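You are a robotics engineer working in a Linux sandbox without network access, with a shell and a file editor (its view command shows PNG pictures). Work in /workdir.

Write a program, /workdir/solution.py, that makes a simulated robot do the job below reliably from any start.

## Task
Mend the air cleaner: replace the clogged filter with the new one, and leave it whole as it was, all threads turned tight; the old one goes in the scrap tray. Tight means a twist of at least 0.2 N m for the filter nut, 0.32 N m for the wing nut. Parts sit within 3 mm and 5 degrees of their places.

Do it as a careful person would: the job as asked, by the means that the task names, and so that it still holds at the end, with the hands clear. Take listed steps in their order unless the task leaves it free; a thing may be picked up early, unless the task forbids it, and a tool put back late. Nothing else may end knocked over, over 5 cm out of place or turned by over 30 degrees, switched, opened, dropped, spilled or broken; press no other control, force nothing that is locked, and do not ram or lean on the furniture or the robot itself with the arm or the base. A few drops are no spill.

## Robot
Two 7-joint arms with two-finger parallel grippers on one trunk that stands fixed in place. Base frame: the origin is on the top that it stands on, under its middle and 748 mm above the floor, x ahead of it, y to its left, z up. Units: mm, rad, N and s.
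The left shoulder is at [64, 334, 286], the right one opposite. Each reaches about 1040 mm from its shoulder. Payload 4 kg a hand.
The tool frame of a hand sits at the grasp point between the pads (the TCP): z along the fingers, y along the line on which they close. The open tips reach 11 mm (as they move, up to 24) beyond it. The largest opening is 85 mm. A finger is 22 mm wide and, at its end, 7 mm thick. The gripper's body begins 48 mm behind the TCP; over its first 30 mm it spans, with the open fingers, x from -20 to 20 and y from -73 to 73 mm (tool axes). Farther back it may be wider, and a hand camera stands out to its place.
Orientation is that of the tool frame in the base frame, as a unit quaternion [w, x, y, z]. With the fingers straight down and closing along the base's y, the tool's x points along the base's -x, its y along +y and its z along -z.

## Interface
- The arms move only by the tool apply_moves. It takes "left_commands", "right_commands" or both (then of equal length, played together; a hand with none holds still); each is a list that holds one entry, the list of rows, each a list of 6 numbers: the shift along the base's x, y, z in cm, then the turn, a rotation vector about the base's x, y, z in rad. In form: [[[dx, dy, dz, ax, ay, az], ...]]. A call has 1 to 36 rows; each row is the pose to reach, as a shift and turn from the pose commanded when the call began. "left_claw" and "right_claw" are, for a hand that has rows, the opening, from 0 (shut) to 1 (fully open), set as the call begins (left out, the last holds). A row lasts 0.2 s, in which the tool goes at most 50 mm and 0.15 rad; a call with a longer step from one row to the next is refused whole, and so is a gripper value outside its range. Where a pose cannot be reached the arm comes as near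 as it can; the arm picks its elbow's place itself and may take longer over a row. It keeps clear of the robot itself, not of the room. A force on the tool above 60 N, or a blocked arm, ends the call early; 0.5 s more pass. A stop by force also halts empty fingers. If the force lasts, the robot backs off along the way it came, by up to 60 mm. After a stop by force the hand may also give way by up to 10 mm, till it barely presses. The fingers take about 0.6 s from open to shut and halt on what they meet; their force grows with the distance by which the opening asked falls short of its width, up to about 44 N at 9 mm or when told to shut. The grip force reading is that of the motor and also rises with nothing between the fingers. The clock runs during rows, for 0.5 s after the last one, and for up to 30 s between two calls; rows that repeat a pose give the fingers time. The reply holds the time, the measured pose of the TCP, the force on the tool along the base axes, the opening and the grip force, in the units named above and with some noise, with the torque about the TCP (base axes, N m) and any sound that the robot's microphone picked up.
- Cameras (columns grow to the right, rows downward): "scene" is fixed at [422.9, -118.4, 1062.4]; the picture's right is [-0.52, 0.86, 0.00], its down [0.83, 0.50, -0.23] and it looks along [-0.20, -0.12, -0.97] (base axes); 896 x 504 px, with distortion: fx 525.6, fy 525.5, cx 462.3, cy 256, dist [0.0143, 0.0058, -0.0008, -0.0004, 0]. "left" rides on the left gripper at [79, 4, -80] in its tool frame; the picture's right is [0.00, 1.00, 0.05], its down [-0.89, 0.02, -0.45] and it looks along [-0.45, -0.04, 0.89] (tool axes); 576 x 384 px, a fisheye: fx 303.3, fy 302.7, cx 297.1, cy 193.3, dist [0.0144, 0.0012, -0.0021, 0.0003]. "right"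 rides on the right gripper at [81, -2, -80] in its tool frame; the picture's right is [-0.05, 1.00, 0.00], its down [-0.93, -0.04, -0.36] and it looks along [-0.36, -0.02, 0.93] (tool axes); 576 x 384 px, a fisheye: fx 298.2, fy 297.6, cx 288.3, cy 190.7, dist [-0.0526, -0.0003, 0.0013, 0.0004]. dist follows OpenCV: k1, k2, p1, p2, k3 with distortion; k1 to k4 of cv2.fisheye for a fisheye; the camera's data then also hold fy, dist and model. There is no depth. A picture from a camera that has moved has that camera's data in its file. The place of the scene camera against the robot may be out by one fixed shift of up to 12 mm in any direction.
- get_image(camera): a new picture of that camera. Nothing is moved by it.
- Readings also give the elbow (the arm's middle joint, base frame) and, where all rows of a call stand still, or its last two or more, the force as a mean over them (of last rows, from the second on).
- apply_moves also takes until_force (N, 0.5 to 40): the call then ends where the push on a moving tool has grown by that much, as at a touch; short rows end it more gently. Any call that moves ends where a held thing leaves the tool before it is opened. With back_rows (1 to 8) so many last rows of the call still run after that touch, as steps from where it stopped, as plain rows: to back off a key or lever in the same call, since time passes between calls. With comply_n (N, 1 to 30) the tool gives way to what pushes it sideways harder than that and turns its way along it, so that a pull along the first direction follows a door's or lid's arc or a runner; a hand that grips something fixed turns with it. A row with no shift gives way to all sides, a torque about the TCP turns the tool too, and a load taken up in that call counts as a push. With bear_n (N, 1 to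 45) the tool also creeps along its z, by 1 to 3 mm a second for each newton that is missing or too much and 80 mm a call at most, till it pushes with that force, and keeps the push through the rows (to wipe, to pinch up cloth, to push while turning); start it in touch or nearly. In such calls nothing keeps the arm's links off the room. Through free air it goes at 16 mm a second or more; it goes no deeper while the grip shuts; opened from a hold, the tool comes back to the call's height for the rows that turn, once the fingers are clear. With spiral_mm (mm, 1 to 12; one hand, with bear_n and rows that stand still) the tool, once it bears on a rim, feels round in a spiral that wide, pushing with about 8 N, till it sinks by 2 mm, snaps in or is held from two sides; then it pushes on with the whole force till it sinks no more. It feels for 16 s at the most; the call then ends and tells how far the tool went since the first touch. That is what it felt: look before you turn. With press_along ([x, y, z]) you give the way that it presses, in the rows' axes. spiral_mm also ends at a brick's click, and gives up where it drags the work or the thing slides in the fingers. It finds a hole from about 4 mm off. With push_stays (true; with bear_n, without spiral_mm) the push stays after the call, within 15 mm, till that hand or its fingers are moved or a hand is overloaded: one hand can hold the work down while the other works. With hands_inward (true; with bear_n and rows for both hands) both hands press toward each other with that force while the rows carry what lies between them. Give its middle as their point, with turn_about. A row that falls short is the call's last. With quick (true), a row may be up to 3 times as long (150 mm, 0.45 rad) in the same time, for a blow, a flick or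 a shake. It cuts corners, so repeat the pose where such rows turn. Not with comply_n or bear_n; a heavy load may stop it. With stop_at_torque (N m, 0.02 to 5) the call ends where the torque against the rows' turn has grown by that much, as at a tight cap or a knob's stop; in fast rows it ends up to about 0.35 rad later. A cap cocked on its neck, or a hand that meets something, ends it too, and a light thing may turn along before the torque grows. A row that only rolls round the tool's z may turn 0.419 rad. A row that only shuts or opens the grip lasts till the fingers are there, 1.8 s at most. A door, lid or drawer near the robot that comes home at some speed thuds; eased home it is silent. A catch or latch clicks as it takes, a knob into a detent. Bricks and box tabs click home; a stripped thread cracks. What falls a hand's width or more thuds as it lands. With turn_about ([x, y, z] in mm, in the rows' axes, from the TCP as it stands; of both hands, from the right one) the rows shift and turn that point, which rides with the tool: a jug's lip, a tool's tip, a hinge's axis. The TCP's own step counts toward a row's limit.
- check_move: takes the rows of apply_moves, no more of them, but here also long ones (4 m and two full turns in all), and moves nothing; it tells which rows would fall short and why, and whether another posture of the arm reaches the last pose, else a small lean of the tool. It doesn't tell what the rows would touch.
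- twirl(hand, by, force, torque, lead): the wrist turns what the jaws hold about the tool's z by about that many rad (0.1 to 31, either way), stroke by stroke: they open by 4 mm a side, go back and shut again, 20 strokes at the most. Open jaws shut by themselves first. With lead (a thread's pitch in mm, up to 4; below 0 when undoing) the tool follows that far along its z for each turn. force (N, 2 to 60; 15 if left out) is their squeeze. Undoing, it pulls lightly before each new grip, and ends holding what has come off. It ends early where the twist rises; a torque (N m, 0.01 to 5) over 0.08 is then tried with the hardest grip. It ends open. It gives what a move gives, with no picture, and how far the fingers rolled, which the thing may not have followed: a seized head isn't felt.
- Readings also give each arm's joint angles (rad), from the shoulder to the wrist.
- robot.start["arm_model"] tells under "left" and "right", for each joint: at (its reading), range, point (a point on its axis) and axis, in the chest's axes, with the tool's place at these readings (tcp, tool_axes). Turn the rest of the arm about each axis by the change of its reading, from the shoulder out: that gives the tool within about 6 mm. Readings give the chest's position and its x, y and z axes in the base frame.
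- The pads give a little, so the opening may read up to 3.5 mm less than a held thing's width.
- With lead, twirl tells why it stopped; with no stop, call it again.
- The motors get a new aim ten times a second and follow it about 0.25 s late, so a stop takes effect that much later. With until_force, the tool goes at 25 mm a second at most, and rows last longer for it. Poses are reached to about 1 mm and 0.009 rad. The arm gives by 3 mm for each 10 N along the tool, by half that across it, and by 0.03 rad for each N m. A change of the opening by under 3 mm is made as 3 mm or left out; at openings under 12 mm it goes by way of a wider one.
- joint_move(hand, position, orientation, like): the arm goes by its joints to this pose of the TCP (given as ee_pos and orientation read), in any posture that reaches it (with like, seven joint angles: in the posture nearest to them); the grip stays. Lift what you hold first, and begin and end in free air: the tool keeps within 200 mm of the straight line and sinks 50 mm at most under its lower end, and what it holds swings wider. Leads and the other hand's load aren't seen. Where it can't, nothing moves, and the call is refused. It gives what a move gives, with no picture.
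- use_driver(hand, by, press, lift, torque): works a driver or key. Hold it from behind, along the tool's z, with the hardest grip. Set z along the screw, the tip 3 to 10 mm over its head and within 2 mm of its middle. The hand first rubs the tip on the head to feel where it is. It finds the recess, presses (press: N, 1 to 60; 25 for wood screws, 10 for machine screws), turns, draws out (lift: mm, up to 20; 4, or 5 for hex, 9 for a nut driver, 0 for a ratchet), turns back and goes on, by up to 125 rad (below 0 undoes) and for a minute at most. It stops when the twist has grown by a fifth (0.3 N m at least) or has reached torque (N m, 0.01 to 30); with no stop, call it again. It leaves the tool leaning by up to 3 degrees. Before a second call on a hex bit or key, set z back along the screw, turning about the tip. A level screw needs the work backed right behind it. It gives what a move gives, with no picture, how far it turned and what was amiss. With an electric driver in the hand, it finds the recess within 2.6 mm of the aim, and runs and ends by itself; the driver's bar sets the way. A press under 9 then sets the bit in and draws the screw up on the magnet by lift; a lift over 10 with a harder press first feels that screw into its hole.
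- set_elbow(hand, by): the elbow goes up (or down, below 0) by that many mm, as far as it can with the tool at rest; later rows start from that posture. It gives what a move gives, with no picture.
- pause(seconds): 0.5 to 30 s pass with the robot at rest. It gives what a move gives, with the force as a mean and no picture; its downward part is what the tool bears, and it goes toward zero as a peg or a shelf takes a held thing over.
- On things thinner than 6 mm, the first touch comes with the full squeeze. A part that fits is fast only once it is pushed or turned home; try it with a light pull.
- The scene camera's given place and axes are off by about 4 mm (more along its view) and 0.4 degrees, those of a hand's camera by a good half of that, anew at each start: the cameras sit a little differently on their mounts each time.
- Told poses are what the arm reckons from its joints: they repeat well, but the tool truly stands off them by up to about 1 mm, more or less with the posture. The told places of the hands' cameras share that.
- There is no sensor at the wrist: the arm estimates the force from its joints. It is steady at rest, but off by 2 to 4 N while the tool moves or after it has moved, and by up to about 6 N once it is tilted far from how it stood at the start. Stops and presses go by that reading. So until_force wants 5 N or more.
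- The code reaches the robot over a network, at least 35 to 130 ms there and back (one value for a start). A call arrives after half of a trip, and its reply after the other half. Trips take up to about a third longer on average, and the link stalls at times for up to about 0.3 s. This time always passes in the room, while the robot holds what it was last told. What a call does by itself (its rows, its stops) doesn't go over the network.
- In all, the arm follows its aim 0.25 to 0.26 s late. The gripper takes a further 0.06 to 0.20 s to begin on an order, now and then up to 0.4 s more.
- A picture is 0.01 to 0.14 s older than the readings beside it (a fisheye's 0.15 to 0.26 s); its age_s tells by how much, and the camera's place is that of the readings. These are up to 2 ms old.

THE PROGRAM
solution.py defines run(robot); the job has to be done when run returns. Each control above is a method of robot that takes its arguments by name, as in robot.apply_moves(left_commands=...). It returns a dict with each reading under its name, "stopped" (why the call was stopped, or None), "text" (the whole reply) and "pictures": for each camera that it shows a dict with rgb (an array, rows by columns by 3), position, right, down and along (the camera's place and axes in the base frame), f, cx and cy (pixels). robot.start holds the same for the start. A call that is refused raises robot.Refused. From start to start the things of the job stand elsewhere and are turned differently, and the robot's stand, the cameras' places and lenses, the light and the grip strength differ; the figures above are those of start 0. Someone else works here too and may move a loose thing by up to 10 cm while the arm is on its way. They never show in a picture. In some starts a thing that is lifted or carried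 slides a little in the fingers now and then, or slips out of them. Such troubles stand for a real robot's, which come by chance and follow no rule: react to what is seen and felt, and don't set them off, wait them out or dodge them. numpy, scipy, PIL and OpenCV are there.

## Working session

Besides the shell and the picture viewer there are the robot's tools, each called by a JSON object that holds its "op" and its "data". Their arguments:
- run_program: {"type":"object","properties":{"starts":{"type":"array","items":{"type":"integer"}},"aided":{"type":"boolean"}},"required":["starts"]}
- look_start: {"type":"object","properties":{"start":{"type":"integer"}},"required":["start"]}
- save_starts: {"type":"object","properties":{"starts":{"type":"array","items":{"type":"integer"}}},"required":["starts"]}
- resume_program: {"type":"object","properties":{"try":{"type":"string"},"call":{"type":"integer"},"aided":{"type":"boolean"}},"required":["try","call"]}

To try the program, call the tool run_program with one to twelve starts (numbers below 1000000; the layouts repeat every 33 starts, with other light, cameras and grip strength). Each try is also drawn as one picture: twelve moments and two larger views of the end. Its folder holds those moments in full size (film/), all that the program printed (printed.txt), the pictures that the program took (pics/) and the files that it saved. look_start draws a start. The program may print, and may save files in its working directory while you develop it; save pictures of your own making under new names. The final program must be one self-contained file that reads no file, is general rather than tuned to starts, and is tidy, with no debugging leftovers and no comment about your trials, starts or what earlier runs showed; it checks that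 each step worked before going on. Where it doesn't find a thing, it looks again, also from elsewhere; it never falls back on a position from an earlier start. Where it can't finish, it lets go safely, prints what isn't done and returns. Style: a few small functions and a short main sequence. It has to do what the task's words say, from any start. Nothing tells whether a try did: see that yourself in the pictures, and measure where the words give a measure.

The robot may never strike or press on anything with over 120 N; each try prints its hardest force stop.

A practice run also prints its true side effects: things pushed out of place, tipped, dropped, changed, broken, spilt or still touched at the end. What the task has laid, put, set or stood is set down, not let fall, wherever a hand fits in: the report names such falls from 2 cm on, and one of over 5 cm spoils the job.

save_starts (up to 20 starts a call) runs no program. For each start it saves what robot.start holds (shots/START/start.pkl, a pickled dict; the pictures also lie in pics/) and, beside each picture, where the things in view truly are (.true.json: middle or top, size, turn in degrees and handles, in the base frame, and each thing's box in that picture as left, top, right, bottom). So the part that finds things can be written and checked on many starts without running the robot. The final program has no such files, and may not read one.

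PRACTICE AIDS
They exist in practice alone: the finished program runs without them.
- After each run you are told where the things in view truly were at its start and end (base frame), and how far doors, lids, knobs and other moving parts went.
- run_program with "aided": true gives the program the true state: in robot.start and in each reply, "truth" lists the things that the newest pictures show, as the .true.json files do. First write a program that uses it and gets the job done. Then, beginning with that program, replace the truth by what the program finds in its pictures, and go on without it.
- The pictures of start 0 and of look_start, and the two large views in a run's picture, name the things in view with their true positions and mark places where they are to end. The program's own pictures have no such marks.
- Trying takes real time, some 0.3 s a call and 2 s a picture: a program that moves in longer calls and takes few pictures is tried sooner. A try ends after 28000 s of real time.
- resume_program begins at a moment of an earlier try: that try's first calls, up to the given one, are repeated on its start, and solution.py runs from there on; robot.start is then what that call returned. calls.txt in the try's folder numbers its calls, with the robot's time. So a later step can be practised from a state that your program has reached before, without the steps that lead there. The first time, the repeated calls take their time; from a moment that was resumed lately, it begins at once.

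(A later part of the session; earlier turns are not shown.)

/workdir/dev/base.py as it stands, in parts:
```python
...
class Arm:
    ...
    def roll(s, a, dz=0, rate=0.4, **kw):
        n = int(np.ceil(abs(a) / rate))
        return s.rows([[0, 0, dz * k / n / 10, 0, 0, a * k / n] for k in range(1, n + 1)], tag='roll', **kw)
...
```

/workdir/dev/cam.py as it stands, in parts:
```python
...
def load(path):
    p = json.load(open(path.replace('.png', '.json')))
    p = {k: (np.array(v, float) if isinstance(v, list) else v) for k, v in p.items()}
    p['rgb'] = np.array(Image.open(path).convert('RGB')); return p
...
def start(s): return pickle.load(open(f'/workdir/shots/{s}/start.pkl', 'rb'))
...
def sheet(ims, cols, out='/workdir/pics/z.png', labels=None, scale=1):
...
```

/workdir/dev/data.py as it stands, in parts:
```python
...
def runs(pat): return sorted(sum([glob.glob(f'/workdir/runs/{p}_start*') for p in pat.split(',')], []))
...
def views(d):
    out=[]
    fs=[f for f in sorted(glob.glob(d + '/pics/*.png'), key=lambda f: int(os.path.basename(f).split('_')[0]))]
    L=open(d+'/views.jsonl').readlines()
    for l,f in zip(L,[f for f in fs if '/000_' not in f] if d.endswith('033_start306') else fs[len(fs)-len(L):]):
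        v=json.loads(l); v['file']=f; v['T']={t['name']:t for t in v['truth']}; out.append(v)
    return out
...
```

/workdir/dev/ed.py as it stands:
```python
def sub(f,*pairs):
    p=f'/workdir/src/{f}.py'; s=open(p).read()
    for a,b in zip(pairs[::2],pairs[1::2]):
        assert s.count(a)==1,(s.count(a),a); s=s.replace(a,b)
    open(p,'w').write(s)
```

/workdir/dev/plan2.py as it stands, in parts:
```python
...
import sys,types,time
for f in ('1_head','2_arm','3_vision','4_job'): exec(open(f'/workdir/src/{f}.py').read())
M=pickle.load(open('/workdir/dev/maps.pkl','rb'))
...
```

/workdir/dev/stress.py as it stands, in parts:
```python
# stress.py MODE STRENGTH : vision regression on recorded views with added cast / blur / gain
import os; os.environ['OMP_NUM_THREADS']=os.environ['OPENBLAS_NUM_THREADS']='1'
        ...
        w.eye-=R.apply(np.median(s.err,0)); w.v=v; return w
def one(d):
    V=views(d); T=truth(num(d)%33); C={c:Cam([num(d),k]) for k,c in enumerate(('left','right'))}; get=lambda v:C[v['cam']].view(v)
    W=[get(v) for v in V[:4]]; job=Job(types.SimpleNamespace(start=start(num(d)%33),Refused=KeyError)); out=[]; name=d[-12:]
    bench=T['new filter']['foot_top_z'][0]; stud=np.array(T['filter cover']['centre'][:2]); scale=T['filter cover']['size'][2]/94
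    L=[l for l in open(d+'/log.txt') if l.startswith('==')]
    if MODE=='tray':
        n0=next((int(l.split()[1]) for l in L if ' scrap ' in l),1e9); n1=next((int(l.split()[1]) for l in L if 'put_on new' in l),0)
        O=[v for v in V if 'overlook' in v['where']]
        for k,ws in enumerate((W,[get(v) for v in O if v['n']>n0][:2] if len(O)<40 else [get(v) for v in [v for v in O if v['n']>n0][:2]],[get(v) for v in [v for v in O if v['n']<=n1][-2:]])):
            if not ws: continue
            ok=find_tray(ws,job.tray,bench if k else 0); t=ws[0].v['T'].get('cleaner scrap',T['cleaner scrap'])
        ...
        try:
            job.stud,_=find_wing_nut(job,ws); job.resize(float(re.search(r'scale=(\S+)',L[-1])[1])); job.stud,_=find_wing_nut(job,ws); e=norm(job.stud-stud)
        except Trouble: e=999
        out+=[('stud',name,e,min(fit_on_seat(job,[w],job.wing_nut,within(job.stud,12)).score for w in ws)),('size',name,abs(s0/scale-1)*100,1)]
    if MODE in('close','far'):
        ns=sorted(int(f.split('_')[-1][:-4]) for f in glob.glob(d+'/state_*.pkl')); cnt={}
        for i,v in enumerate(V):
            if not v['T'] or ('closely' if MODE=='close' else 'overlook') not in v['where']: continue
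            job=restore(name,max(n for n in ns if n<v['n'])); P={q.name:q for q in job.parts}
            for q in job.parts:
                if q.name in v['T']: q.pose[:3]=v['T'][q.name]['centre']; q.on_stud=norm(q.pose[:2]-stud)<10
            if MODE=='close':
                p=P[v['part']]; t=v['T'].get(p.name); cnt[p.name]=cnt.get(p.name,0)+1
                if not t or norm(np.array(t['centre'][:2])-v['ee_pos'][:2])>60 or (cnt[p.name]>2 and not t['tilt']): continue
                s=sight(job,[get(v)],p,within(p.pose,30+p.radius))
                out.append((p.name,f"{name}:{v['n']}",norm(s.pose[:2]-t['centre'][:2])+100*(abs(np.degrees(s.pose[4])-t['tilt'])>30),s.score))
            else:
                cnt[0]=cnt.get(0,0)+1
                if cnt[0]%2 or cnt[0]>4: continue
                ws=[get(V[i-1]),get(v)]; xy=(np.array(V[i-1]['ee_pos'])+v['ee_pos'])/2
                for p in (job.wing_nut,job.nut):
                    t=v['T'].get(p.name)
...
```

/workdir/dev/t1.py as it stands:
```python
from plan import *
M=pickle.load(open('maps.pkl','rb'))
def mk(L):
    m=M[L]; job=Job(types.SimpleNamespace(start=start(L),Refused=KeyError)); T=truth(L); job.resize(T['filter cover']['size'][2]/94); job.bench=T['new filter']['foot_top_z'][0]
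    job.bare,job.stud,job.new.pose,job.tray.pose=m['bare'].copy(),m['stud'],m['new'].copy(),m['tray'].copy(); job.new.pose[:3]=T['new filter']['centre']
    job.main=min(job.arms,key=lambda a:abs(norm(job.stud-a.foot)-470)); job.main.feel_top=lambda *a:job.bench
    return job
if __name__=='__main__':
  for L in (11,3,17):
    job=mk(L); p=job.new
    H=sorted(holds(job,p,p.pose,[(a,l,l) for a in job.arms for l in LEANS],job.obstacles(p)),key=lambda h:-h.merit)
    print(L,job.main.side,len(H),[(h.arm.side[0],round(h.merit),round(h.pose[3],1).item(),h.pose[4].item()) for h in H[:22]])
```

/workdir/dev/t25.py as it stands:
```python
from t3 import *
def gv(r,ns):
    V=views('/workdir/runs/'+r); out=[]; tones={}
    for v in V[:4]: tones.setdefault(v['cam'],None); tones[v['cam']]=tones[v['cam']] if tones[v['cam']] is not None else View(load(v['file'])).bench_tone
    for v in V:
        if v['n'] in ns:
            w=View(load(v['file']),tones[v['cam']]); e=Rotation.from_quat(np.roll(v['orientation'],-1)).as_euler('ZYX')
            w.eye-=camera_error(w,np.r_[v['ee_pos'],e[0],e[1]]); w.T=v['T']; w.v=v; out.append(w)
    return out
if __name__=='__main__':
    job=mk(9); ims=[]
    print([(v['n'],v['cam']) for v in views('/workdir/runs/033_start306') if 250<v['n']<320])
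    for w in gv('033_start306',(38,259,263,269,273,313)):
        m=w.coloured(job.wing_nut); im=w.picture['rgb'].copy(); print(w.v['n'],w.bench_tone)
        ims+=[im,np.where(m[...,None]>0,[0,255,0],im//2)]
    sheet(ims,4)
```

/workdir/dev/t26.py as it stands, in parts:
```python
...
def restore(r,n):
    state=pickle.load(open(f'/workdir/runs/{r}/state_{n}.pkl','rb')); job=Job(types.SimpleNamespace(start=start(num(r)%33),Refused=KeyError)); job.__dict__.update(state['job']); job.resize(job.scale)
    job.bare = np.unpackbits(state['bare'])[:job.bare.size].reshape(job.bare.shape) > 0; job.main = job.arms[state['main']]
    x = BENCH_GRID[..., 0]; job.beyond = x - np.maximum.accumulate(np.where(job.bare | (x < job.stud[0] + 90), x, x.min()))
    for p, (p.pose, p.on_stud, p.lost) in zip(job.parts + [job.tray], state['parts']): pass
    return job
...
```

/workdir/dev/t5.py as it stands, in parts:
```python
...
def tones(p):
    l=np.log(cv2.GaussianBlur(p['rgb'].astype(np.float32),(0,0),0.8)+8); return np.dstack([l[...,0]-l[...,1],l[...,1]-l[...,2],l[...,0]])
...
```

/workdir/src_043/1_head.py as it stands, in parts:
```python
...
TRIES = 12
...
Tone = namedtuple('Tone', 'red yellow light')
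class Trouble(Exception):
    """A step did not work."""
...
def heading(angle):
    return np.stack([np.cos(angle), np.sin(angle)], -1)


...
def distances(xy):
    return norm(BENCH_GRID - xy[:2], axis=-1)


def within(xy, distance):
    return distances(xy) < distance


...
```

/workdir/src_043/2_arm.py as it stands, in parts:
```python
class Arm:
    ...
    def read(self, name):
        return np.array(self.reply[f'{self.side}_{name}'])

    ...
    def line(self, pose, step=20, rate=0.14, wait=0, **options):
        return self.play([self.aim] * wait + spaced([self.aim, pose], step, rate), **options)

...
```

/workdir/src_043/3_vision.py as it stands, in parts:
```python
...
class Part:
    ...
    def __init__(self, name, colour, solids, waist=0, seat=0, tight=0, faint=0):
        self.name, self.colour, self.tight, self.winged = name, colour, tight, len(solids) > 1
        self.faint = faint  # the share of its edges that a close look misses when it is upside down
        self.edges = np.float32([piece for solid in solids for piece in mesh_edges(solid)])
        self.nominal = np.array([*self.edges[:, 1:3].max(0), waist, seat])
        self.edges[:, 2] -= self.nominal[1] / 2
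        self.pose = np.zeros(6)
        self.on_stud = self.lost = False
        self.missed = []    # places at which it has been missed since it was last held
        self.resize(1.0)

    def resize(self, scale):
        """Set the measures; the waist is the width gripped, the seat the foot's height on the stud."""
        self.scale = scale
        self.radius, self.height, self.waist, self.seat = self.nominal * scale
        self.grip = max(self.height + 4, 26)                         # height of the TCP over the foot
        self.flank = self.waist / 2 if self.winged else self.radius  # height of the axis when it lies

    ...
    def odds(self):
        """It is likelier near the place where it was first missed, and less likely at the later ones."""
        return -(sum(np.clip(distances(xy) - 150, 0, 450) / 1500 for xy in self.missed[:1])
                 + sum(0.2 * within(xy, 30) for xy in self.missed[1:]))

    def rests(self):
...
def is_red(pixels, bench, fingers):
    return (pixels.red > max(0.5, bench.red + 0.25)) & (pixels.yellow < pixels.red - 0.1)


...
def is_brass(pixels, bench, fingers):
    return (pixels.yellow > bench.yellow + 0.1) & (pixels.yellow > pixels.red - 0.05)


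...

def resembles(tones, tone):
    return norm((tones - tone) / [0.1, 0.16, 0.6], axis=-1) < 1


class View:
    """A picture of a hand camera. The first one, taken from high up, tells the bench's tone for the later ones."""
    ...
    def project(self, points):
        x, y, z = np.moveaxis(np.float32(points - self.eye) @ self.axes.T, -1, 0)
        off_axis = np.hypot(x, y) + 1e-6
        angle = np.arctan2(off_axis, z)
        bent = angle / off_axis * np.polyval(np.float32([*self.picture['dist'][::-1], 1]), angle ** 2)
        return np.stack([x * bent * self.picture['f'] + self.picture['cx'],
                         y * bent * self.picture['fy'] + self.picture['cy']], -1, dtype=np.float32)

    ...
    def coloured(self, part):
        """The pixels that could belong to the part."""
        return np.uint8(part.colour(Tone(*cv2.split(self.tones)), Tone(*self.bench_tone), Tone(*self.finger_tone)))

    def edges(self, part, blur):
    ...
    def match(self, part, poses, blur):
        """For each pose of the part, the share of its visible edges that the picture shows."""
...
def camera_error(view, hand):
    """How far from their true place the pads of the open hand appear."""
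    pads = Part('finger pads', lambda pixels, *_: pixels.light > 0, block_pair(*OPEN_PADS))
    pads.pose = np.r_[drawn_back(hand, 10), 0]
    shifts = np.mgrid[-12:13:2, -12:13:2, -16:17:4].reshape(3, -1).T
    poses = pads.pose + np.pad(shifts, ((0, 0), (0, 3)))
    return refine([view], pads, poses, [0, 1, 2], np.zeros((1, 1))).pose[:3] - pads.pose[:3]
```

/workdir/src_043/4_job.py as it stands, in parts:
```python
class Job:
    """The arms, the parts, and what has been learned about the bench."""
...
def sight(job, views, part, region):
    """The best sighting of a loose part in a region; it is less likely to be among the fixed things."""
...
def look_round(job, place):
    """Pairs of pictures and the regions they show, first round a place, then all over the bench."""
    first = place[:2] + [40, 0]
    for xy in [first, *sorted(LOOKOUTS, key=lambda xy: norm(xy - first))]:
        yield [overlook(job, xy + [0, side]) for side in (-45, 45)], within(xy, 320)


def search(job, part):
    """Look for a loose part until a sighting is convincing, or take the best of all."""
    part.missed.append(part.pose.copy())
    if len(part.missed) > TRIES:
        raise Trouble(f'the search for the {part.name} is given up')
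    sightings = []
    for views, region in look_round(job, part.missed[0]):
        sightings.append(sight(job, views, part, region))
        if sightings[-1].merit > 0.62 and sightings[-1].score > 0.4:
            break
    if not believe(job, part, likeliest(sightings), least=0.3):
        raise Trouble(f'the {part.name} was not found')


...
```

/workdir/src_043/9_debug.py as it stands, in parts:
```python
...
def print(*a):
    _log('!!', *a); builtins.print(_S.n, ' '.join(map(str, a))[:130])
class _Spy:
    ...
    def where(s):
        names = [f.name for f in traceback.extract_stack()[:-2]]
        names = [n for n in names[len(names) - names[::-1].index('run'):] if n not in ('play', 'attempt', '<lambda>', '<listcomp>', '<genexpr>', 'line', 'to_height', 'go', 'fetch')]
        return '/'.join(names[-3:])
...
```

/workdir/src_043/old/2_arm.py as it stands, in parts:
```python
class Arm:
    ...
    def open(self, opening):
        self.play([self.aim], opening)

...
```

{"op": "run_program", "data": {"starts": [5016,5118,5220,5322,5424,5526,5628,5730,5832,5934,6036,6139]}}

```text
start 5016: the program ran to its end; ended at 994 s after 502 calls; force stops 0; side effects: none; picture: runs/045_start5016/film.png
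truly, at the start (base frame, mm): new filter middle [157.0, -571.0, 23.0], turned 0.0 degrees; filter cover middle [83.0, -187.0, 90.0], turned 83.0 degrees; wing nut middle [83.0, -187.0, 151.0], turned -115.0 degrees; cleaner scrap top [175.0, 66.0, -4.0], turned 66.0 degrees
truly, at the end (base frame, mm): filter cover middle [83.0, -188.0, 90.0], turned 110.0 degrees; wing nut middle [83.0, -187.0, 149.0], turned -136.0 degrees; clogged filter middle [172.0, 64.0, 27.0], turned 38.0 degrees; cleaner scrap top [175.0, 66.0, -4.0], turned 66.0 degrees

start 5118: the program ran to its end; ended at 969 s after 536 calls; force stops 0; side effects: none; picture: runs/045_start5118/film.png
truly, at the start (base frame, mm): new filter middle [91.0, 215.0, 25.0], turned 140.0 degrees; filter cover middle [113.0, 84.0, 95.0], turned -86.0 degrees; wing nut middle [113.0, 84.0, 156.0], turned -86.0 degrees; cleaner scrap top [199.0, -166.0, -4.0], turned -77.0 degrees; leaflet middle [429.0, 115.0, 131.0], turned -88.0 degrees; scrap tray middle [199.0, -166.0, 9.0], turned -77.0 degrees
truly, at the end (base frame, mm): new filter middle [113.0, 84.0, 76.0], turned 8.0 degrees; filter cover middle [113.0, 84.0, 95.0], turned -82.0 degrees; filter nut middle [113.0, 84.0, 117.0], turned 13.0 degrees; wing nut middle [113.0, 84.0, 156.0], turned -87.0 degrees; clogged filter middle [197.0, -166.0, 28.0], turned -41.0 degrees

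start 5220: the program ran to its end; ended at 858 s after 446 calls; force stops 0; side effects: none; picture: runs/045_start5220/film.png
truly, at the start (base frame, mm): new filter middle [244.0, 138.0, 25.0], turned -133.0 degrees; filter cover middle [138.0, -96.0, 94.0], turned -84.0 degrees; wing nut middle [138.0, -96.0, 155.0], turned -84.0 degrees; cleaner scrap top [301.0, -349.0, -4.0], turned -59.0 degrees; leaflet middle [512.0, -82.0, 131.0], turned -85.0 degrees; scrap tray middle [301.0, -349.0, 9.0], turned -59.0 degrees
truly, at the end (base frame, mm): filter cover middle [138.0, -96.0, 94.0], turned -83.0 degrees; wing nut middle [138.0, -96.0, 155.0], turned -123.0 degrees; clogged filter middle [301.0, -349.0, 28.0], turned 157.0 degrees; cleaner scrap top [301.0, -349.0, -4.0], turned -59.0 degrees

start 5322: the program ran to its end; ended at 990 s after 487 calls; force stops 0; side effects: none; picture: runs/045_start5322/film.png
truly, at the start (base frame, mm): new filter middle [308.0, -555.0, 22.0], turned 14.0 degrees; filter cover middle [208.0, -257.0, 82.0], turned 85.0 degrees; wing nut middle [208.0, -257.0, 136.0], turned 85.0 degrees; cleaner scrap top [152.0, 67.0, -2.0], turned 86.0 degrees
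truly, at the end (base frame, mm): filter cover middle [209.0, -257.0, 82.0], turned 86.0 degrees; wing nut middle [208.0, -257.0, 136.0], turned 115.0 degrees; clogged filter middle [151.0, 69.0, 26.0], turned 57.0 degrees; cleaner scrap top [151.0, 63.0, -2.0], turned 86.0 degrees

start 5424: the program ran to its end; ended at 852 s after 484 calls; force stops 0; side effects: none; picture: runs/045_start5424/film.png
truly, at the start (base frame, mm): new filter middle [271.0, -296.0, 19.0], turned -105.0 degrees; filter cover middle [175.0, -137.0, 79.0], turned 95.0 degrees; wing nut middle [175.0, -137.0, 135.0], turned 76.0 degrees; cleaner scrap top [160.0, 86.0, -5.0], turned 94.0 degrees
truly, at the end (base frame, mm): filter cover middle [176.0, -137.0, 79.0], turned 95.0 degrees; wing nut middle [175.0, -137.0, 133.0], turned 179.0 degrees; clogged filter middle [158.0, 87.0, 23.0], turned 64.0 degrees
put_on: the left arm has no way to where it has to go

start 5526: the program ran to its end; ended at 1527 s after 1279 calls; force stops 0; side effects: none; picture: runs/045_start5526/film.png
truly, at the start (base frame, mm): new filter middle [104.0, 94.0, 26.0], turned 52.0 degrees; filter cover middle [152.0, -53.0, 90.0], turned -86.0 degrees; wing nut middle [152.0, -53.0, 146.0], turned 64.0 degrees; cleaner scrap top [307.0, -319.0, 1.0], turned -102.0 degrees; leaflet middle [464.0, 48.0, 139.0], turned -84.0 degrees; scrap tray middle [307.0, -319.0, 15.0], turned -102.0 degrees
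truly, at the end (base frame, mm): new filter middle [104.0, 94.0, 26.0], turned 52.0 degrees; filter cover middle [255.0, 555.0, 43.0], turned -50.0 degrees; filter nut middle [152.0, -53.0, 118.0], turned 85.0 degrees; wing nut middle [286.0, -60.0, 7.0], turned 134.0 degrees; clogged filter middle [152.0, -53.0, 73.0], turned -86.0 degrees; cleaner scrap top [307.0, -319.0, 1.0], turned -102.0 degrees
put_aside: the filter cover slipped out of the hand
put_aside: the filter nut slipped out of the hand
put_aside: the filter nut was not found
put_aside: the filter nut was not found
put_aside: the filter nut was not found
put_aside: the filter nut was not found
put_aside: the filter nut was not found
put_aside: the filter nut was not found
put_aside: the filter nut was not found
put_aside: the filter nut was not found
put_aside: the filter nut was not found
put_aside: the filter nut was not found
put_aside: the filter nut was not found
Not done: put aside the filter nut
Not done: scrap the clogged filter
Not done: put on the new filter
Not done: put on the filter nut
Not done: put on the filter cover
Not done: put on the wing nut

start 5628: the program ran to its end; ended at 903 s after 444 calls; force stops 0; side effects: none; picture: runs/045_start5628/film.png
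truly, at the start (base frame, mm): new filter middle [281.0, 163.0, 22.0], turned -4.0 degrees; filter cover middle [209.0, 301.0, 89.0], turned 86.0 degrees; wing nut middle [209.0, 301.0, 149.0], turned 86.0 degrees; cleaner scrap top [166.0, 581.0, -5.0], turned 100.0 degrees
truly, at the end (base frame, mm): new filter middle [210.0, 302.0, 72.0], turned -70.0 degrees; filter cover middle [210.0, 302.0, 89.0], turned 86.0 degrees; filter nut middle [209.0, 301.0, 111.0], turned 67.0 degrees; wing nut middle [209.0, 301.0, 149.0], turned 51.0 degrees; clogged filter middle [164.0, 580.0, 26.0], turned -76.0 degrees; cleaner scrap top [166.0, 581.0, -5.0], turned 100.0 degrees; scrap tray middle [166.0, 581.0, 9.0], turned 100.0 degrees

start 5730: the program ran to its end; ended at 1003 s after 497 calls; force stops 0; side effects: none; picture: runs/045_start5730/film.png
truly, at the start (base frame, mm): new filter middle [144.0, -246.0, 24.0], turned -70.0 degrees; filter cover middle [216.0, 90.0, 85.0], turned 89.0 degrees; wing nut middle [216.0, 90.0, 139.0], turned 89.0 degrees; cleaner scrap top [250.0, 388.0, -1.0], turned 93.0 degrees; scrap tray middle [250.0, 388.0, 12.0], turned 93.0 degrees
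truly, at the end (base frame, mm): new filter middle [215.0, 90.0, 69.0], turned -137.0 degrees; filter cover middle [215.0, 90.0, 85.0], turned 89.0 degrees; filter nut middle [216.0, 90.0, 105.0], turned -133.0 degrees; wing nut middle [216.0, 90.0, 139.0], turned -156.0 degrees; clogged filter middle [248.0, 388.0, 27.0], turned -89.0 degrees; cleaner scrap top [250.0, 388.0, -1.0], turned 93.0 degrees

start 5832: the program ran to its end; ended at 1034 s after 571 calls; force stops 0; side effects: none; picture: runs/045_start5832/film.png
truly, at the start (base frame, mm): new filter middle [227.0, 77.0, 18.0], turned 97.0 degrees; filter cover middle [196.0, 212.0, 78.0], turned 88.0 degrees; wing nut middle [196.0, 212.0, 132.0], turned -178.0 degrees; cleaner scrap top [231.0, 525.0, -5.0], turned 73.0 degrees; scrap tray middle [231.0, 525.0, 9.0], turned 73.0 degrees
truly, at the end (base frame, mm): filter cover middle [196.0, 212.0, 78.0], turned 88.0 degrees; wing nut middle [196.0, 212.0, 131.0], turned -123.0 degrees; clogged filter middle [228.0, 523.0, 23.0], turned -107.0 degrees; scrap tray middle [232.0, 525.0, 9.0], turned 73.0 degrees
put_on: the wing nut slipped out of the hand

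start 5934: the program ran to its end; ended at 921 s after 458 calls; force stops 0; side effects: none; picture: runs/045_start5934/film.png
truly, at the start (base frame, mm): new filter middle [185.0, 484.0, 29.0], turned -9.0 degrees; filter cover middle [72.0, 172.0, 92.0], turned -89.0 degrees; wing nut middle [72.0, 172.0, 148.0], turned -60.0 degrees; cleaner scrap top [12.0, -152.0, 3.0], turned -73.0 degrees; leaflet middle [333.0, 177.0, 130.0], turned -92.0 degrees
truly, at the end (base frame, mm): new filter middle [73.0, 171.0, 75.0], turned 41.0 degrees; filter cover middle [73.0, 172.0, 92.0], turned -89.0 degrees; wing nut middle [72.0, 172.0, 147.0], turned -51.0 degrees; clogged filter middle [14.0, -151.0, 32.0], turned 6.0 degrees

start 6036: the program ran to its end; ended at 1088 s after 576 calls; force stops 0; side effects: none; picture: runs/045_start6036/film.png
truly, at the start (base frame, mm): new filter middle [80.0, 150.0, 21.0], turned 84.0 degrees; filter cover middle [155.0, -66.0, 84.0], turned -85.0 degrees; wing nut middle [155.0, -66.0, 140.0], turned -85.0 degrees; cleaner scrap top [239.0, -375.0, -5.0], turned -132.0 degrees; leaflet middle [470.0, -79.0, 134.0], turned -101.0 degrees; scrap tray middle [239.0, -375.0, 9.0], turned -132.0 degrees
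truly, at the end (base frame, mm): filter cover middle [156.0, -66.0, 84.0], turned -56.0 degrees; wing nut middle [155.0, -66.0, 140.0], turned 9.0 degrees; clogged filter middle [235.0, -374.0, 25.0], turned -119.0 degrees; cleaner scrap top [239.0, -375.0, -5.0], turned -132.0 degrees

start 6139: the program ran to its end; ended at 935 s after 473 calls; force stops 0; side effects: none; picture: runs/045_start6139/film.png
truly, at the start (base frame, mm): new filter middle [97.0, 201.0, 23.0], turned -169.0 degrees; filter cover middle [137.0, -159.0, 84.0], turned -90.0 degrees; wing nut middle [137.0, -159.0, 138.0], turned -163.0 degrees; cleaner scrap top [304.0, -396.0, -1.0], turned -90.0 degrees; leaflet middle [476.0, -55.0, 135.0], turned -81.0 degrees; scrap tray middle [304.0, -396.0, 11.0], turned -90.0 degrees
truly, at the end (base frame, mm): filter cover middle [137.0, -159.0, 84.0], turned -86.0 degrees; wing nut middle [137.0, -159.0, 137.0], turned -4.0 degrees; clogged filter middle [306.0, -397.0, 27.0], turned 101.0 degrees; cleaner scrap top [304.0, -396.0, -1.0], turned -90.0 degrees
put_aside: the filter nut slipped out of the hand
scrap: the clogged filter slipped out of the hand
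```

```bash
cd /workdir; ls runs/045_start5526/pics | grep png | head -30 | tr '\n' ' '; ls runs/045_start5526/pics | wc -l; grep -n get_image runs/045_start5526/calls.txt | head -20 | tr '\n' ';'; cd dev; python - <<'E'
from t25 import *
fs=sorted(glob.glob('/workdir/runs/045_start5526/pics/*.png'),key=lambda f:int(f.split('/')[-1].split('_')[0]))
fs=[f for f in fs if not f.split('/')[-1].startswith('000')]
sheet(fs[7:16],3,labels=[f.split('/')[-1] for f in fs[7:16]])
E
```

```text
000_left.png 000_right.png 000_scene.png 005_right.png 010_left.png 017_left.png 025_right.png 047_left.png 051_left.png 069_left.png 1002_right.png 1008_left.png 1014_right.png 1018_right.png 1022_right.png 1026_right.png 1032_left.png 1036_left.png 1040_left.png 1045_left.png 1049_left.png 1053_left.png 1057_left.png 1061_left.png 1065_left.png 1069_left.png 1073_left.png 1077_left.png 1083_right.png 1087_right.png 512
4:4 6.2 s get_image;8:8 12.4 s get_image;14:14 19.8 s get_image;20:20 31.4 s get_image;38:38 68.5 s get_image;41:41 74.6 s get_image;56:56 98.8 s get_image;111:111 216.2 s get_image;124:124 232.7 s get_image;128:128 235.9 s get_image;144:144 266.1 s get_image;215:215 407.3 s get_image;219:219 409.6 s get_image;223:223 412.5 s get_image;227:227 415.7 s get_image;231:231 419.4 s get_image;235:235 422.5 s get_image;239:239 427.7 s get_image;243:243 429.6 s get_image;249:249 441.9 s get_image;
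```

View /workdir/pics/z.png

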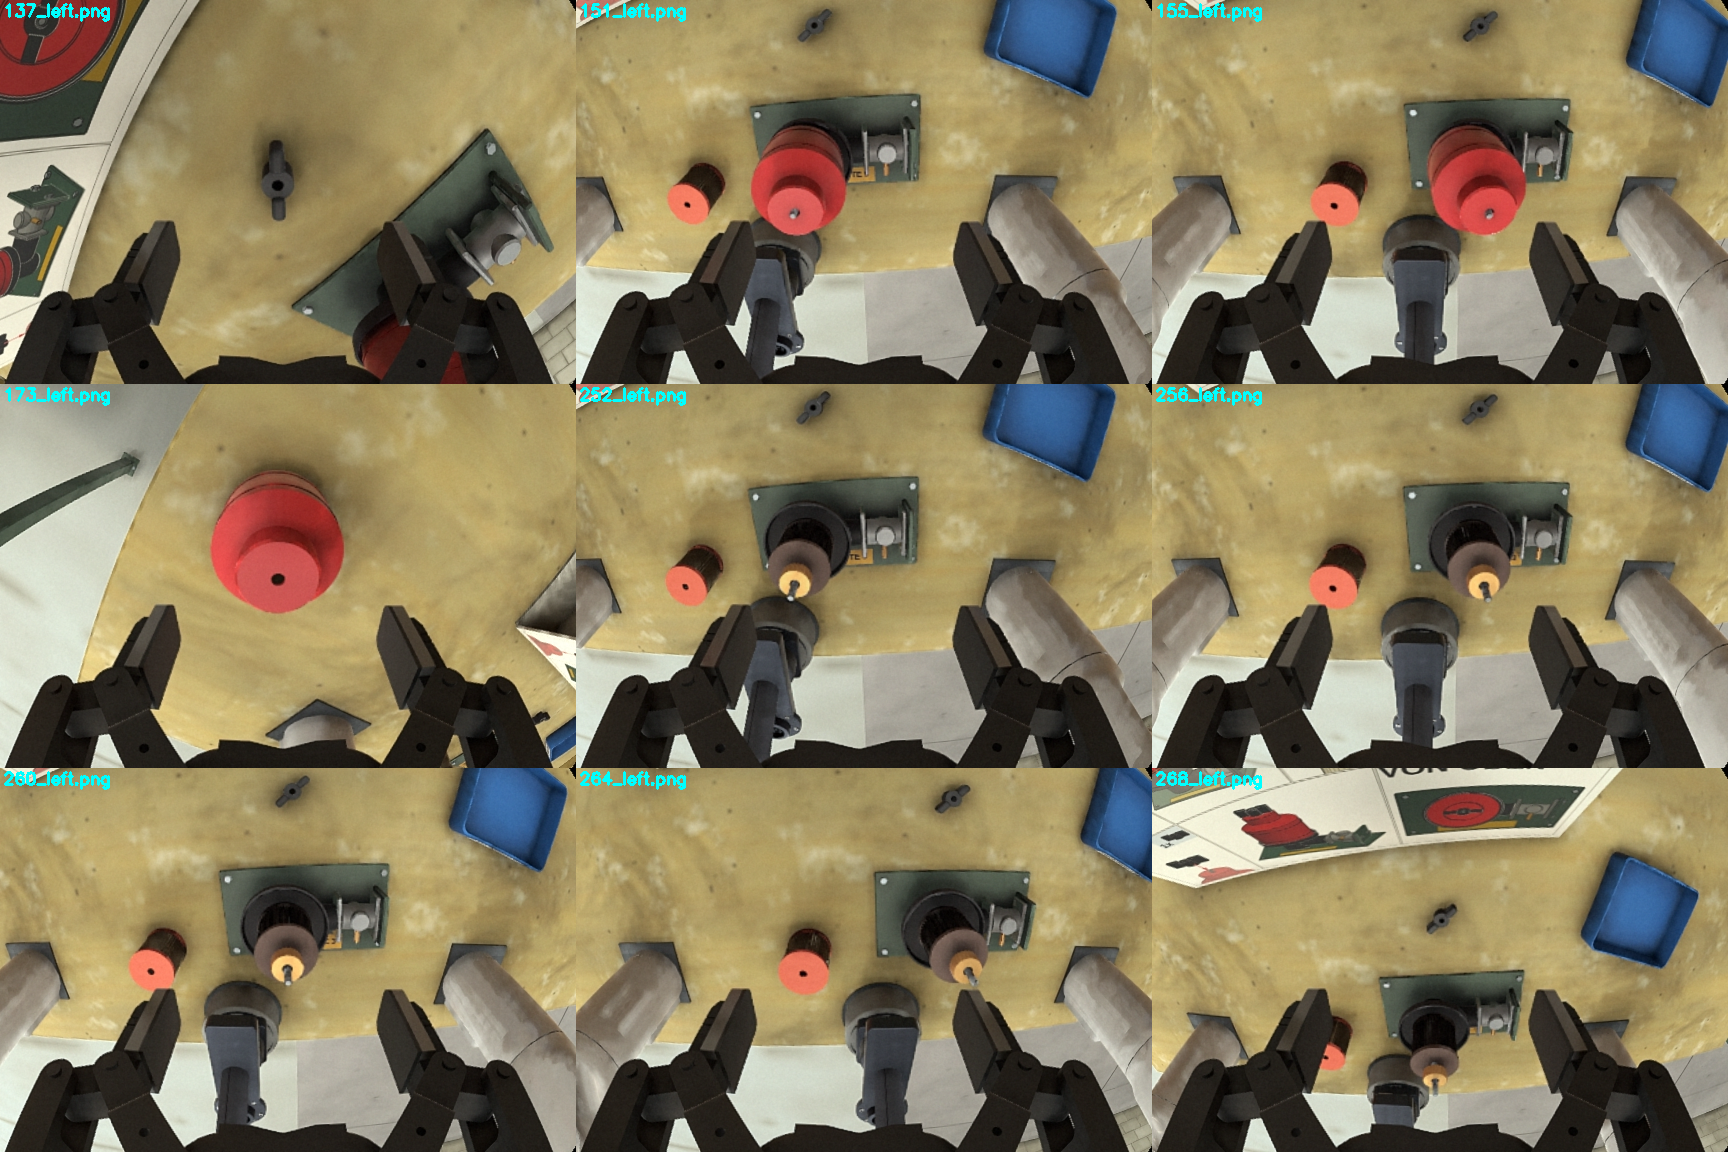

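```bash
cd /workdir/dev; cat t3.py | cut -c1-220; cat > t41.py <<'E'
from t25 import *
R=[]
def sample(w,p,pose):
    r={'filter nut':9.5,'wing nut':6.5,'filter cover':15}.get(p.name,18)
    P=np.c_[pose[:2]+r*heading(np.arange(24)*np.pi/12),np.full(24,pose[2]+p.height/2)]
    return np.median(cv2.remap(w.tones,w.project(P)[None],None,1)[0],0)
for d in runs('024,026,029,030,031,032,033,039,043,044'):
    if not os.path.exists(d+'/views.jsonl'): continue
    V=views(d); job=Job(types.SimpleNamespace(start=start(0),Refused=KeyError)); P={p.name:p for p in job.parts}; tones={}
    for v in V[:4]:
        if v['cam'] not in tones: tones[v['cam']]=View(load(v['file'])).bench_tone
    VV={v['n']:v for v in V}; seen=set()
    for l in open(d+'/log.txt'):
        m=re.match(r'(\d+) FIT (.*) x1 (\d\.\d+)\S* at (\S+) (\S+) (\S+) yaw=\S+ tilt=0',l)
        if m and float(m[3])>.5 and int(m[1]) in VV and 'closely' in VV[int(m[1])]['where']:
            v=VV[int(m[1])]
            if (m[2],v['cam']) in seen: continue
            seen.add((m[2],v['cam'])); w=View(load(v['file']),tones[v['cam']]); e=Rotation.from_quat(np.roll(v['orientation'],-1)).as_euler('ZYX')
            w.eye-=camera_error(w,np.r_[v['ee_pos'],e[0],e[1]])
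            pose=np.array(m.groups()[3:],float)
            R.append((d[-13:],m[2],sample(w,P[m[2]],pose),w.bench_tone,w.finger_tone,v['file'],w.project(pose)))
t=View(load('/workdir/runs/045_start5526/pics/010_left.png')).bench_tone
for n,uv in ((252,(208,196)),(264,(381,196))):
    f=f'/workdir/runs/045_start5526/pics/{n}_left.png'; w=View(load(f),t); R.append(('5526','filter nut',w.tones[uv[1],uv[0]],w.bench_tone,w.finger_tone,f,np.array(uv)+8)); print(R[-1][2:5])
pickle.dump(R,open('tones.pkl','wb')); print(len(R))
E
sed -i '1a import os' t41.py; timeout 570 python t41.py 2>&1 | tail -5
```

```text
from t1 import *
def getviews(r,ns):
    V=views('/workdir/runs/'+r); out=[]
    for v in V:
        if v['n'] in ns:
            w=View(load(v['file'])); e=Rotation.from_quat(np.roll(v['orientation'],-1)).as_euler('ZYX')
            w.eye-=camera_error(w,np.r_[v['ee_pos'],e[0],e[1]]); w.T=v['T']; out.append(w)
    return out
def overlay(w,part,pose,r=45,size=380):
    p=dict(w.picture); p['position']=w.eye; im=crop(p,pose[:3],r,size).copy(); c=proj(p,pose[:3]); k=p['f']/norm(pose[:3]-p['position'])*r; s=size/2/k
    old=part.pose; part.pose=pose
    for q in (proj(p,part.points())-c)*s+size/2: cv2.circle(im,tuple(q.astype(int).tolist()),1,(0,0,255),-1)
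    part.pose=old; return im
if __name__=='__main__':
    job=mk(30); job.resize(.979); job.bench=-8.5; W=getviews('024_start162',(184,188)); t=W[0].T['filter nut']; print(t)
    p=job.nut; fl=np.full(job.bare.shape,job.bench); ims=[]
    for rest in p.rests():
        s,po=fit(W,p,within(np.array(t['centre']),20),fl,[rest]); print(s,po); ims+=[overlay(w,p,po) for w in W]
    ims+=[crop(w.picture,t['centre'],45,380) for w in W]+[cv2.resize(w.coloured(p)*255,(380,253)) for w in W]
    W=getviews('024_start149',(176,180)); ims+=[cv2.resize(w.coloured(p)*255,(380,253)) for w in W]; print(W[0].T['filter nut'])
    sheet(ims,4)
(array([0.14, 0.46, 5.54], dtype=float32), array([0.11, 0.41, 5.15], dtype=float32), array([0.11, 0.15, 3.62], dtype=float32))
(array([0.29, 0.48, 5.23], dtype=float32), array([0.11, 0.41, 5.19], dtype=float32), array([0.11, 0.15, 3.69], dtype=float32))
629
```

```bash
cd /workdir/dev; cat > t42.py <<'E'
from cam import *
R=pickle.load(open('tones.pkl','rb')); C={'filter nut':(255,220,0),'new filter':(255,130,0),'filter cover':(255,0,0),'wing nut':(120,120,255),'clogged filter':(0,255,0)}
def plot(f,g,xr,yr,title,bench=None):
    im=np.zeros((520,560,3),np.uint8); px=lambda x,y:(int((x-xr[0])/(xr[1]-xr[0])*560),int(520-(y-yr[0])/(yr[1]-yr[0])*520))
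    for x in np.arange(-20,21)*.2:
        cv2.line(im,px(x,-9),px(x,9),(50,50,50) if abs(x)>.01 else (130,130,130)); cv2.line(im,px(-9,x),px(9,x),(50,50,50) if abs(x)>.01 else (130,130,130))
        cv2.putText(im,f'{x:.1f}',(px(x,0)[0],515),0,.35,(255,255,255)); cv2.putText(im,f'{x:.1f}',(0,px(0,x)[1]),0,.35,(255,255,255))
    for r in R:
        cv2.circle(im,px(f(*r[2:5]),g(*r[2:5])),5 if r[0]=='5526' else 2,C[r[1]],-1)
        if bench: cv2.circle(im,px(f(r[3],*r[3:5]),g(r[3],*r[3:5])),4 if r[0]=='5526' else 1,(255,255,255),-1)
    cv2.putText(im,title,(40,16),0,.5,(0,255,255)); return im
ims=[plot(lambda p,b,f:p[0],lambda p,b,f:p[1],(-.3,1.3),(-.4,1.2),'red,yellow abs',1),
 plot(lambda p,b,f:p[0]-f[0],lambda p,b,f:p[1]-f[1],(-.3,1.3),(-.4,1.2),'minus fingers',1),
 plot(lambda p,b,f:p[0]-b[0],lambda p,b,f:p[1]-b[1],(-.5,1.1),(-.8,.8),'minus bench'),
 plot(lambda p,b,f:p[2]-b[2],lambda p,b,f:p[1]-b[1],(-1.6,.8),(-.8,.8),'light, yellow minus bench'),
 plot(lambda p,b,f:p[2]-b[2],lambda p,b,f:p[0]-b[0],(-1.6,.8),(-.5,1.1),'light, red minus bench')]
N=sorted([r for r in R if r[1]=='filter nut'],key=lambda r:r[2][1]-r[3][1])[:12]+sorted([r for r in R if r[1]=='new filter'],key=lambda r:max(r[2][1]-r[3][1]-.1,min(r[2][1],r[2][0]-r[3][0]-.13)))[:4]
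T=[cv2.resize(cv2.getRectSubPix(np.array(Image.open(r[5]).convert('RGB')),(90,90),tuple(map(float,r[6]))),(140,130)) for r in N]
ims.append(np.vstack([np.hstack(T[k:k+4]) for k in range(0,16,4)]))
sheet(ims,3)
E
python t42.py
```

```text
(no output)
```

View /workdir/pics/z.png

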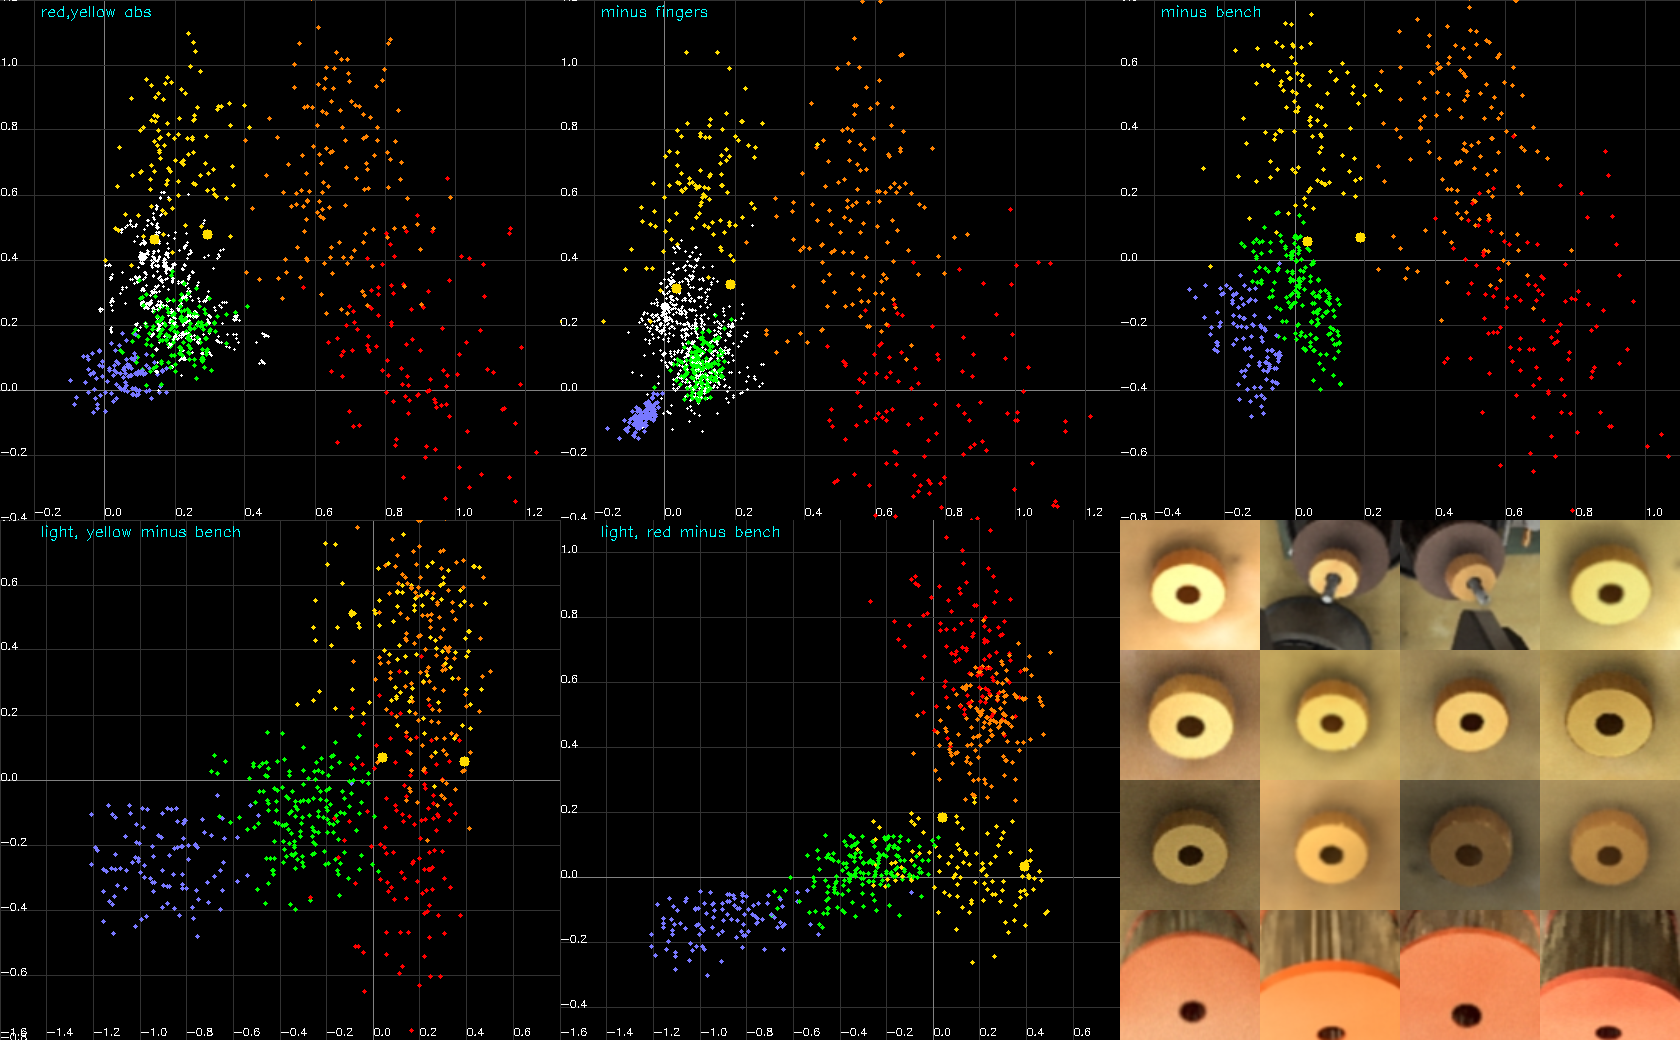

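```bash
cd /workdir/dev; python - <<'E'
from ed import sub
sub('3_vision','''    return (pixels.yellow > bench.yellow + 0.1) & (pixels.yellow > pixels.red - 0.05)
''','''    gleam = 0.3 * np.maximum(pixels.light - bench.light - 0.1, 0) + np.maximum(pixels.red - bench.red - 0.05, 0)
    return (pixels.yellow + gleam > bench.yellow + 0.1) & (pixels.yellow > pixels.red - 0.05)
''','''def resembles(tones, tone):''','''def stands_out(pixels, bench, fingers):
    tones = np.dstack(pixels)
    return norm((tones - cv2.blur(tones, (61, 61))) / [0.08, 0.15, 0.2], axis=-1) > 1


def resembles(tones, tone):''',
'(pixels.red > max(0.5, bench.red + 0.25))','(pixels.red > max(0.42, bench.red + 0.25))',
'''        self.name, self.colour, self.tight, self.winged = name, colour, tight, len(solids) > 1
        self.faint = faint  # the share of its edges that a close look misses when it is upside down
''','''        self.name, self.tight, self.winged = name, tight, len(solids) > 1
        self.colours = [colour, stands_out]  # ways to tell its pixels; the first is in use
        self.faint = faint                   # the share of its edges that a close look misses when it is upside down
        self.missed = []                     # places at which it has been missed since it was last held
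''','''        self.missed = []    # places at which it has been missed since it was last held
''','',
'''        return -(sum(np.clip(distances(xy) - 150, 0, 450) / 1500 for xy in self.missed[:1])
                 + sum(0.2 * within(xy, 30) for xy in self.missed[1:]))
''','''        return -(sum(np.clip(distances(xy) - 150, 0, 450) / 1500 for xy in self.missed[:1])
                 + sum(0.2 * within(xy, 30) for xy in self.missed if xy != self.missed[0]))
''','''less likely at the later ones''','''less likely at the other ones''',
'''        return np.uint8(part.colour(Tone(*cv2.split(self.tones)), Tone(*self.bench_tone), Tone(*self.finger_tone)))
''','''        pixels = Tone(*cv2.split(self.tones))
        return np.uint8(part.colours[0](pixels, Tone(*self.bench_tone), Tone(*self.finger_tone)))
''')
sub('4_job','''    """Look for a loose part until a sighting is convincing, or take the best of all."""
    part.missed.append(part.pose.copy())
    if len(part.missed) > TRIES:
        raise Trouble(f'the search for the {part.name} is given up')
''','''    """Look for a loose part until a sighting convinces, or take the best; every other time, in any colour."""
    if len(part.missed) == TRIES:
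        raise Trouble(f'the search for the {part.name} is given up')
    if part.missed:
        part.colours.reverse()
    part.missed.append(tuple(part.pose[:2]))
''','    first = place[:2] + [40, 0]\n','    first = np.add(place[:2], [40, 0])\n')
s=open('stress.py').read()
s=s.replace("P={q.name:q for q in job.parts}\n","P={q.name:q for q in job.parts}\n            for q in job.parts:\n                if os.environ.get('ANY'): q.colours.reverse()\n")
s=s.replace("def one(d):\n","def one(d):\n    if not os.path.exists(d+'/views.jsonl'): return []\n")
s=s.replace("if not t or norm(np.array(t['centre'][:2])-v['ee_pos'][:2])>60","if not t or os.environ.get('ONLY','') not in p.name or norm(np.array(t['centre'][:2])-v['ee_pos'][:2])>60")
open('stress.py','w').write(s)
E
cat t1.py | cut -c1-200 | head -30; cat > t43.py <<'E'
from t26 import *
d='/workdir/runs/045_start5526/pics/'; t=View(load(d+'010_left.png')).bench_tone
job=restore('043_start345',128); job.cover.pose[:2]=255,555; job.wing_nut.pose[:2]=286,-60; p=job.nut; p.on_stud=False; p.lost=True; p.pose[:3]=*job.stud,120; p.missed=[tuple(job.stud)]*2; ims=[]
for mode in range(2):
    for pair in ((252,256),(260,264)):
        W=[View(load(d+f'{n}_left.png'),t) for n in pair]; t0=time.time(); print(mode,sight(job,W,p,within(job.stud,320)),round(time.time()-t0))
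        ims+=[np.where(w.coloured(p)[...,None]>0,[0,255,0],w.picture['rgb']) for w in W[1:]]
    p.colours.reverse()
sheet(ims,2)
E
python t43.py 2>&1 | tail
```

```text
from plan import *
M=pickle.load(open('maps.pkl','rb'))
def mk(L):
    m=M[L]; job=Job(types.SimpleNamespace(start=start(L),Refused=KeyError)); T=truth(L); job.resize(T['filter cover']['size'][2]/94); job.bench=T['new filter']['foot_top_z'][0]
    job.bare,job.stud,job.new.pose,job.tray.pose=m['bare'].copy(),m['stud'],m['new'].copy(),m['tray'].copy(); job.new.pose[:3]=T['new filter']['centre']
    job.main=min(job.arms,key=lambda a:abs(norm(job.stud-a.foot)-470)); job.main.feel_top=lambda *a:job.bench
    return job
if __name__=='__main__':
  for L in (11,3,17):
    job=mk(L); p=job.new
    H=sorted(holds(job,p,p.pose,[(a,l,l) for a in job.arms for l in LEANS],job.obstacles(p)),key=lambda h:-h.merit)
    print(L,job.main.side,len(H),[(h.arm.side[0],round(h.merit),round(h.pose[3],1).item(),h.pose[4].item()) for h in H[:22]])
0 Sighting(merit=np.float64(0.983539342880249), score=np.float32(0.60117185), pose=array([152.6 , -49.85, 118.42,   0.  ,   0.  ,   0.  ])) 1
0 Sighting(merit=np.float64(0.980961412191391), score=np.float32(0.55894774), pose=array([152.45, -49.15, 118.42,   0.  ,   0.  ,   0.  ])) 1
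1 Sighting(merit=np.float64(0.5950843095779419), score=np.float32(0.5950843), pose=array([152.95, -49.75, 118.42,   0.  ,   0.  ,   0.  ])) 9
1 Sighting(merit=np.float64(0.5356051921844482), score=np.float32(0.5356052), pose=array([152.4 , -49.2 , 118.42,   0.  ,   0.  ,   0.  ])) 9
```

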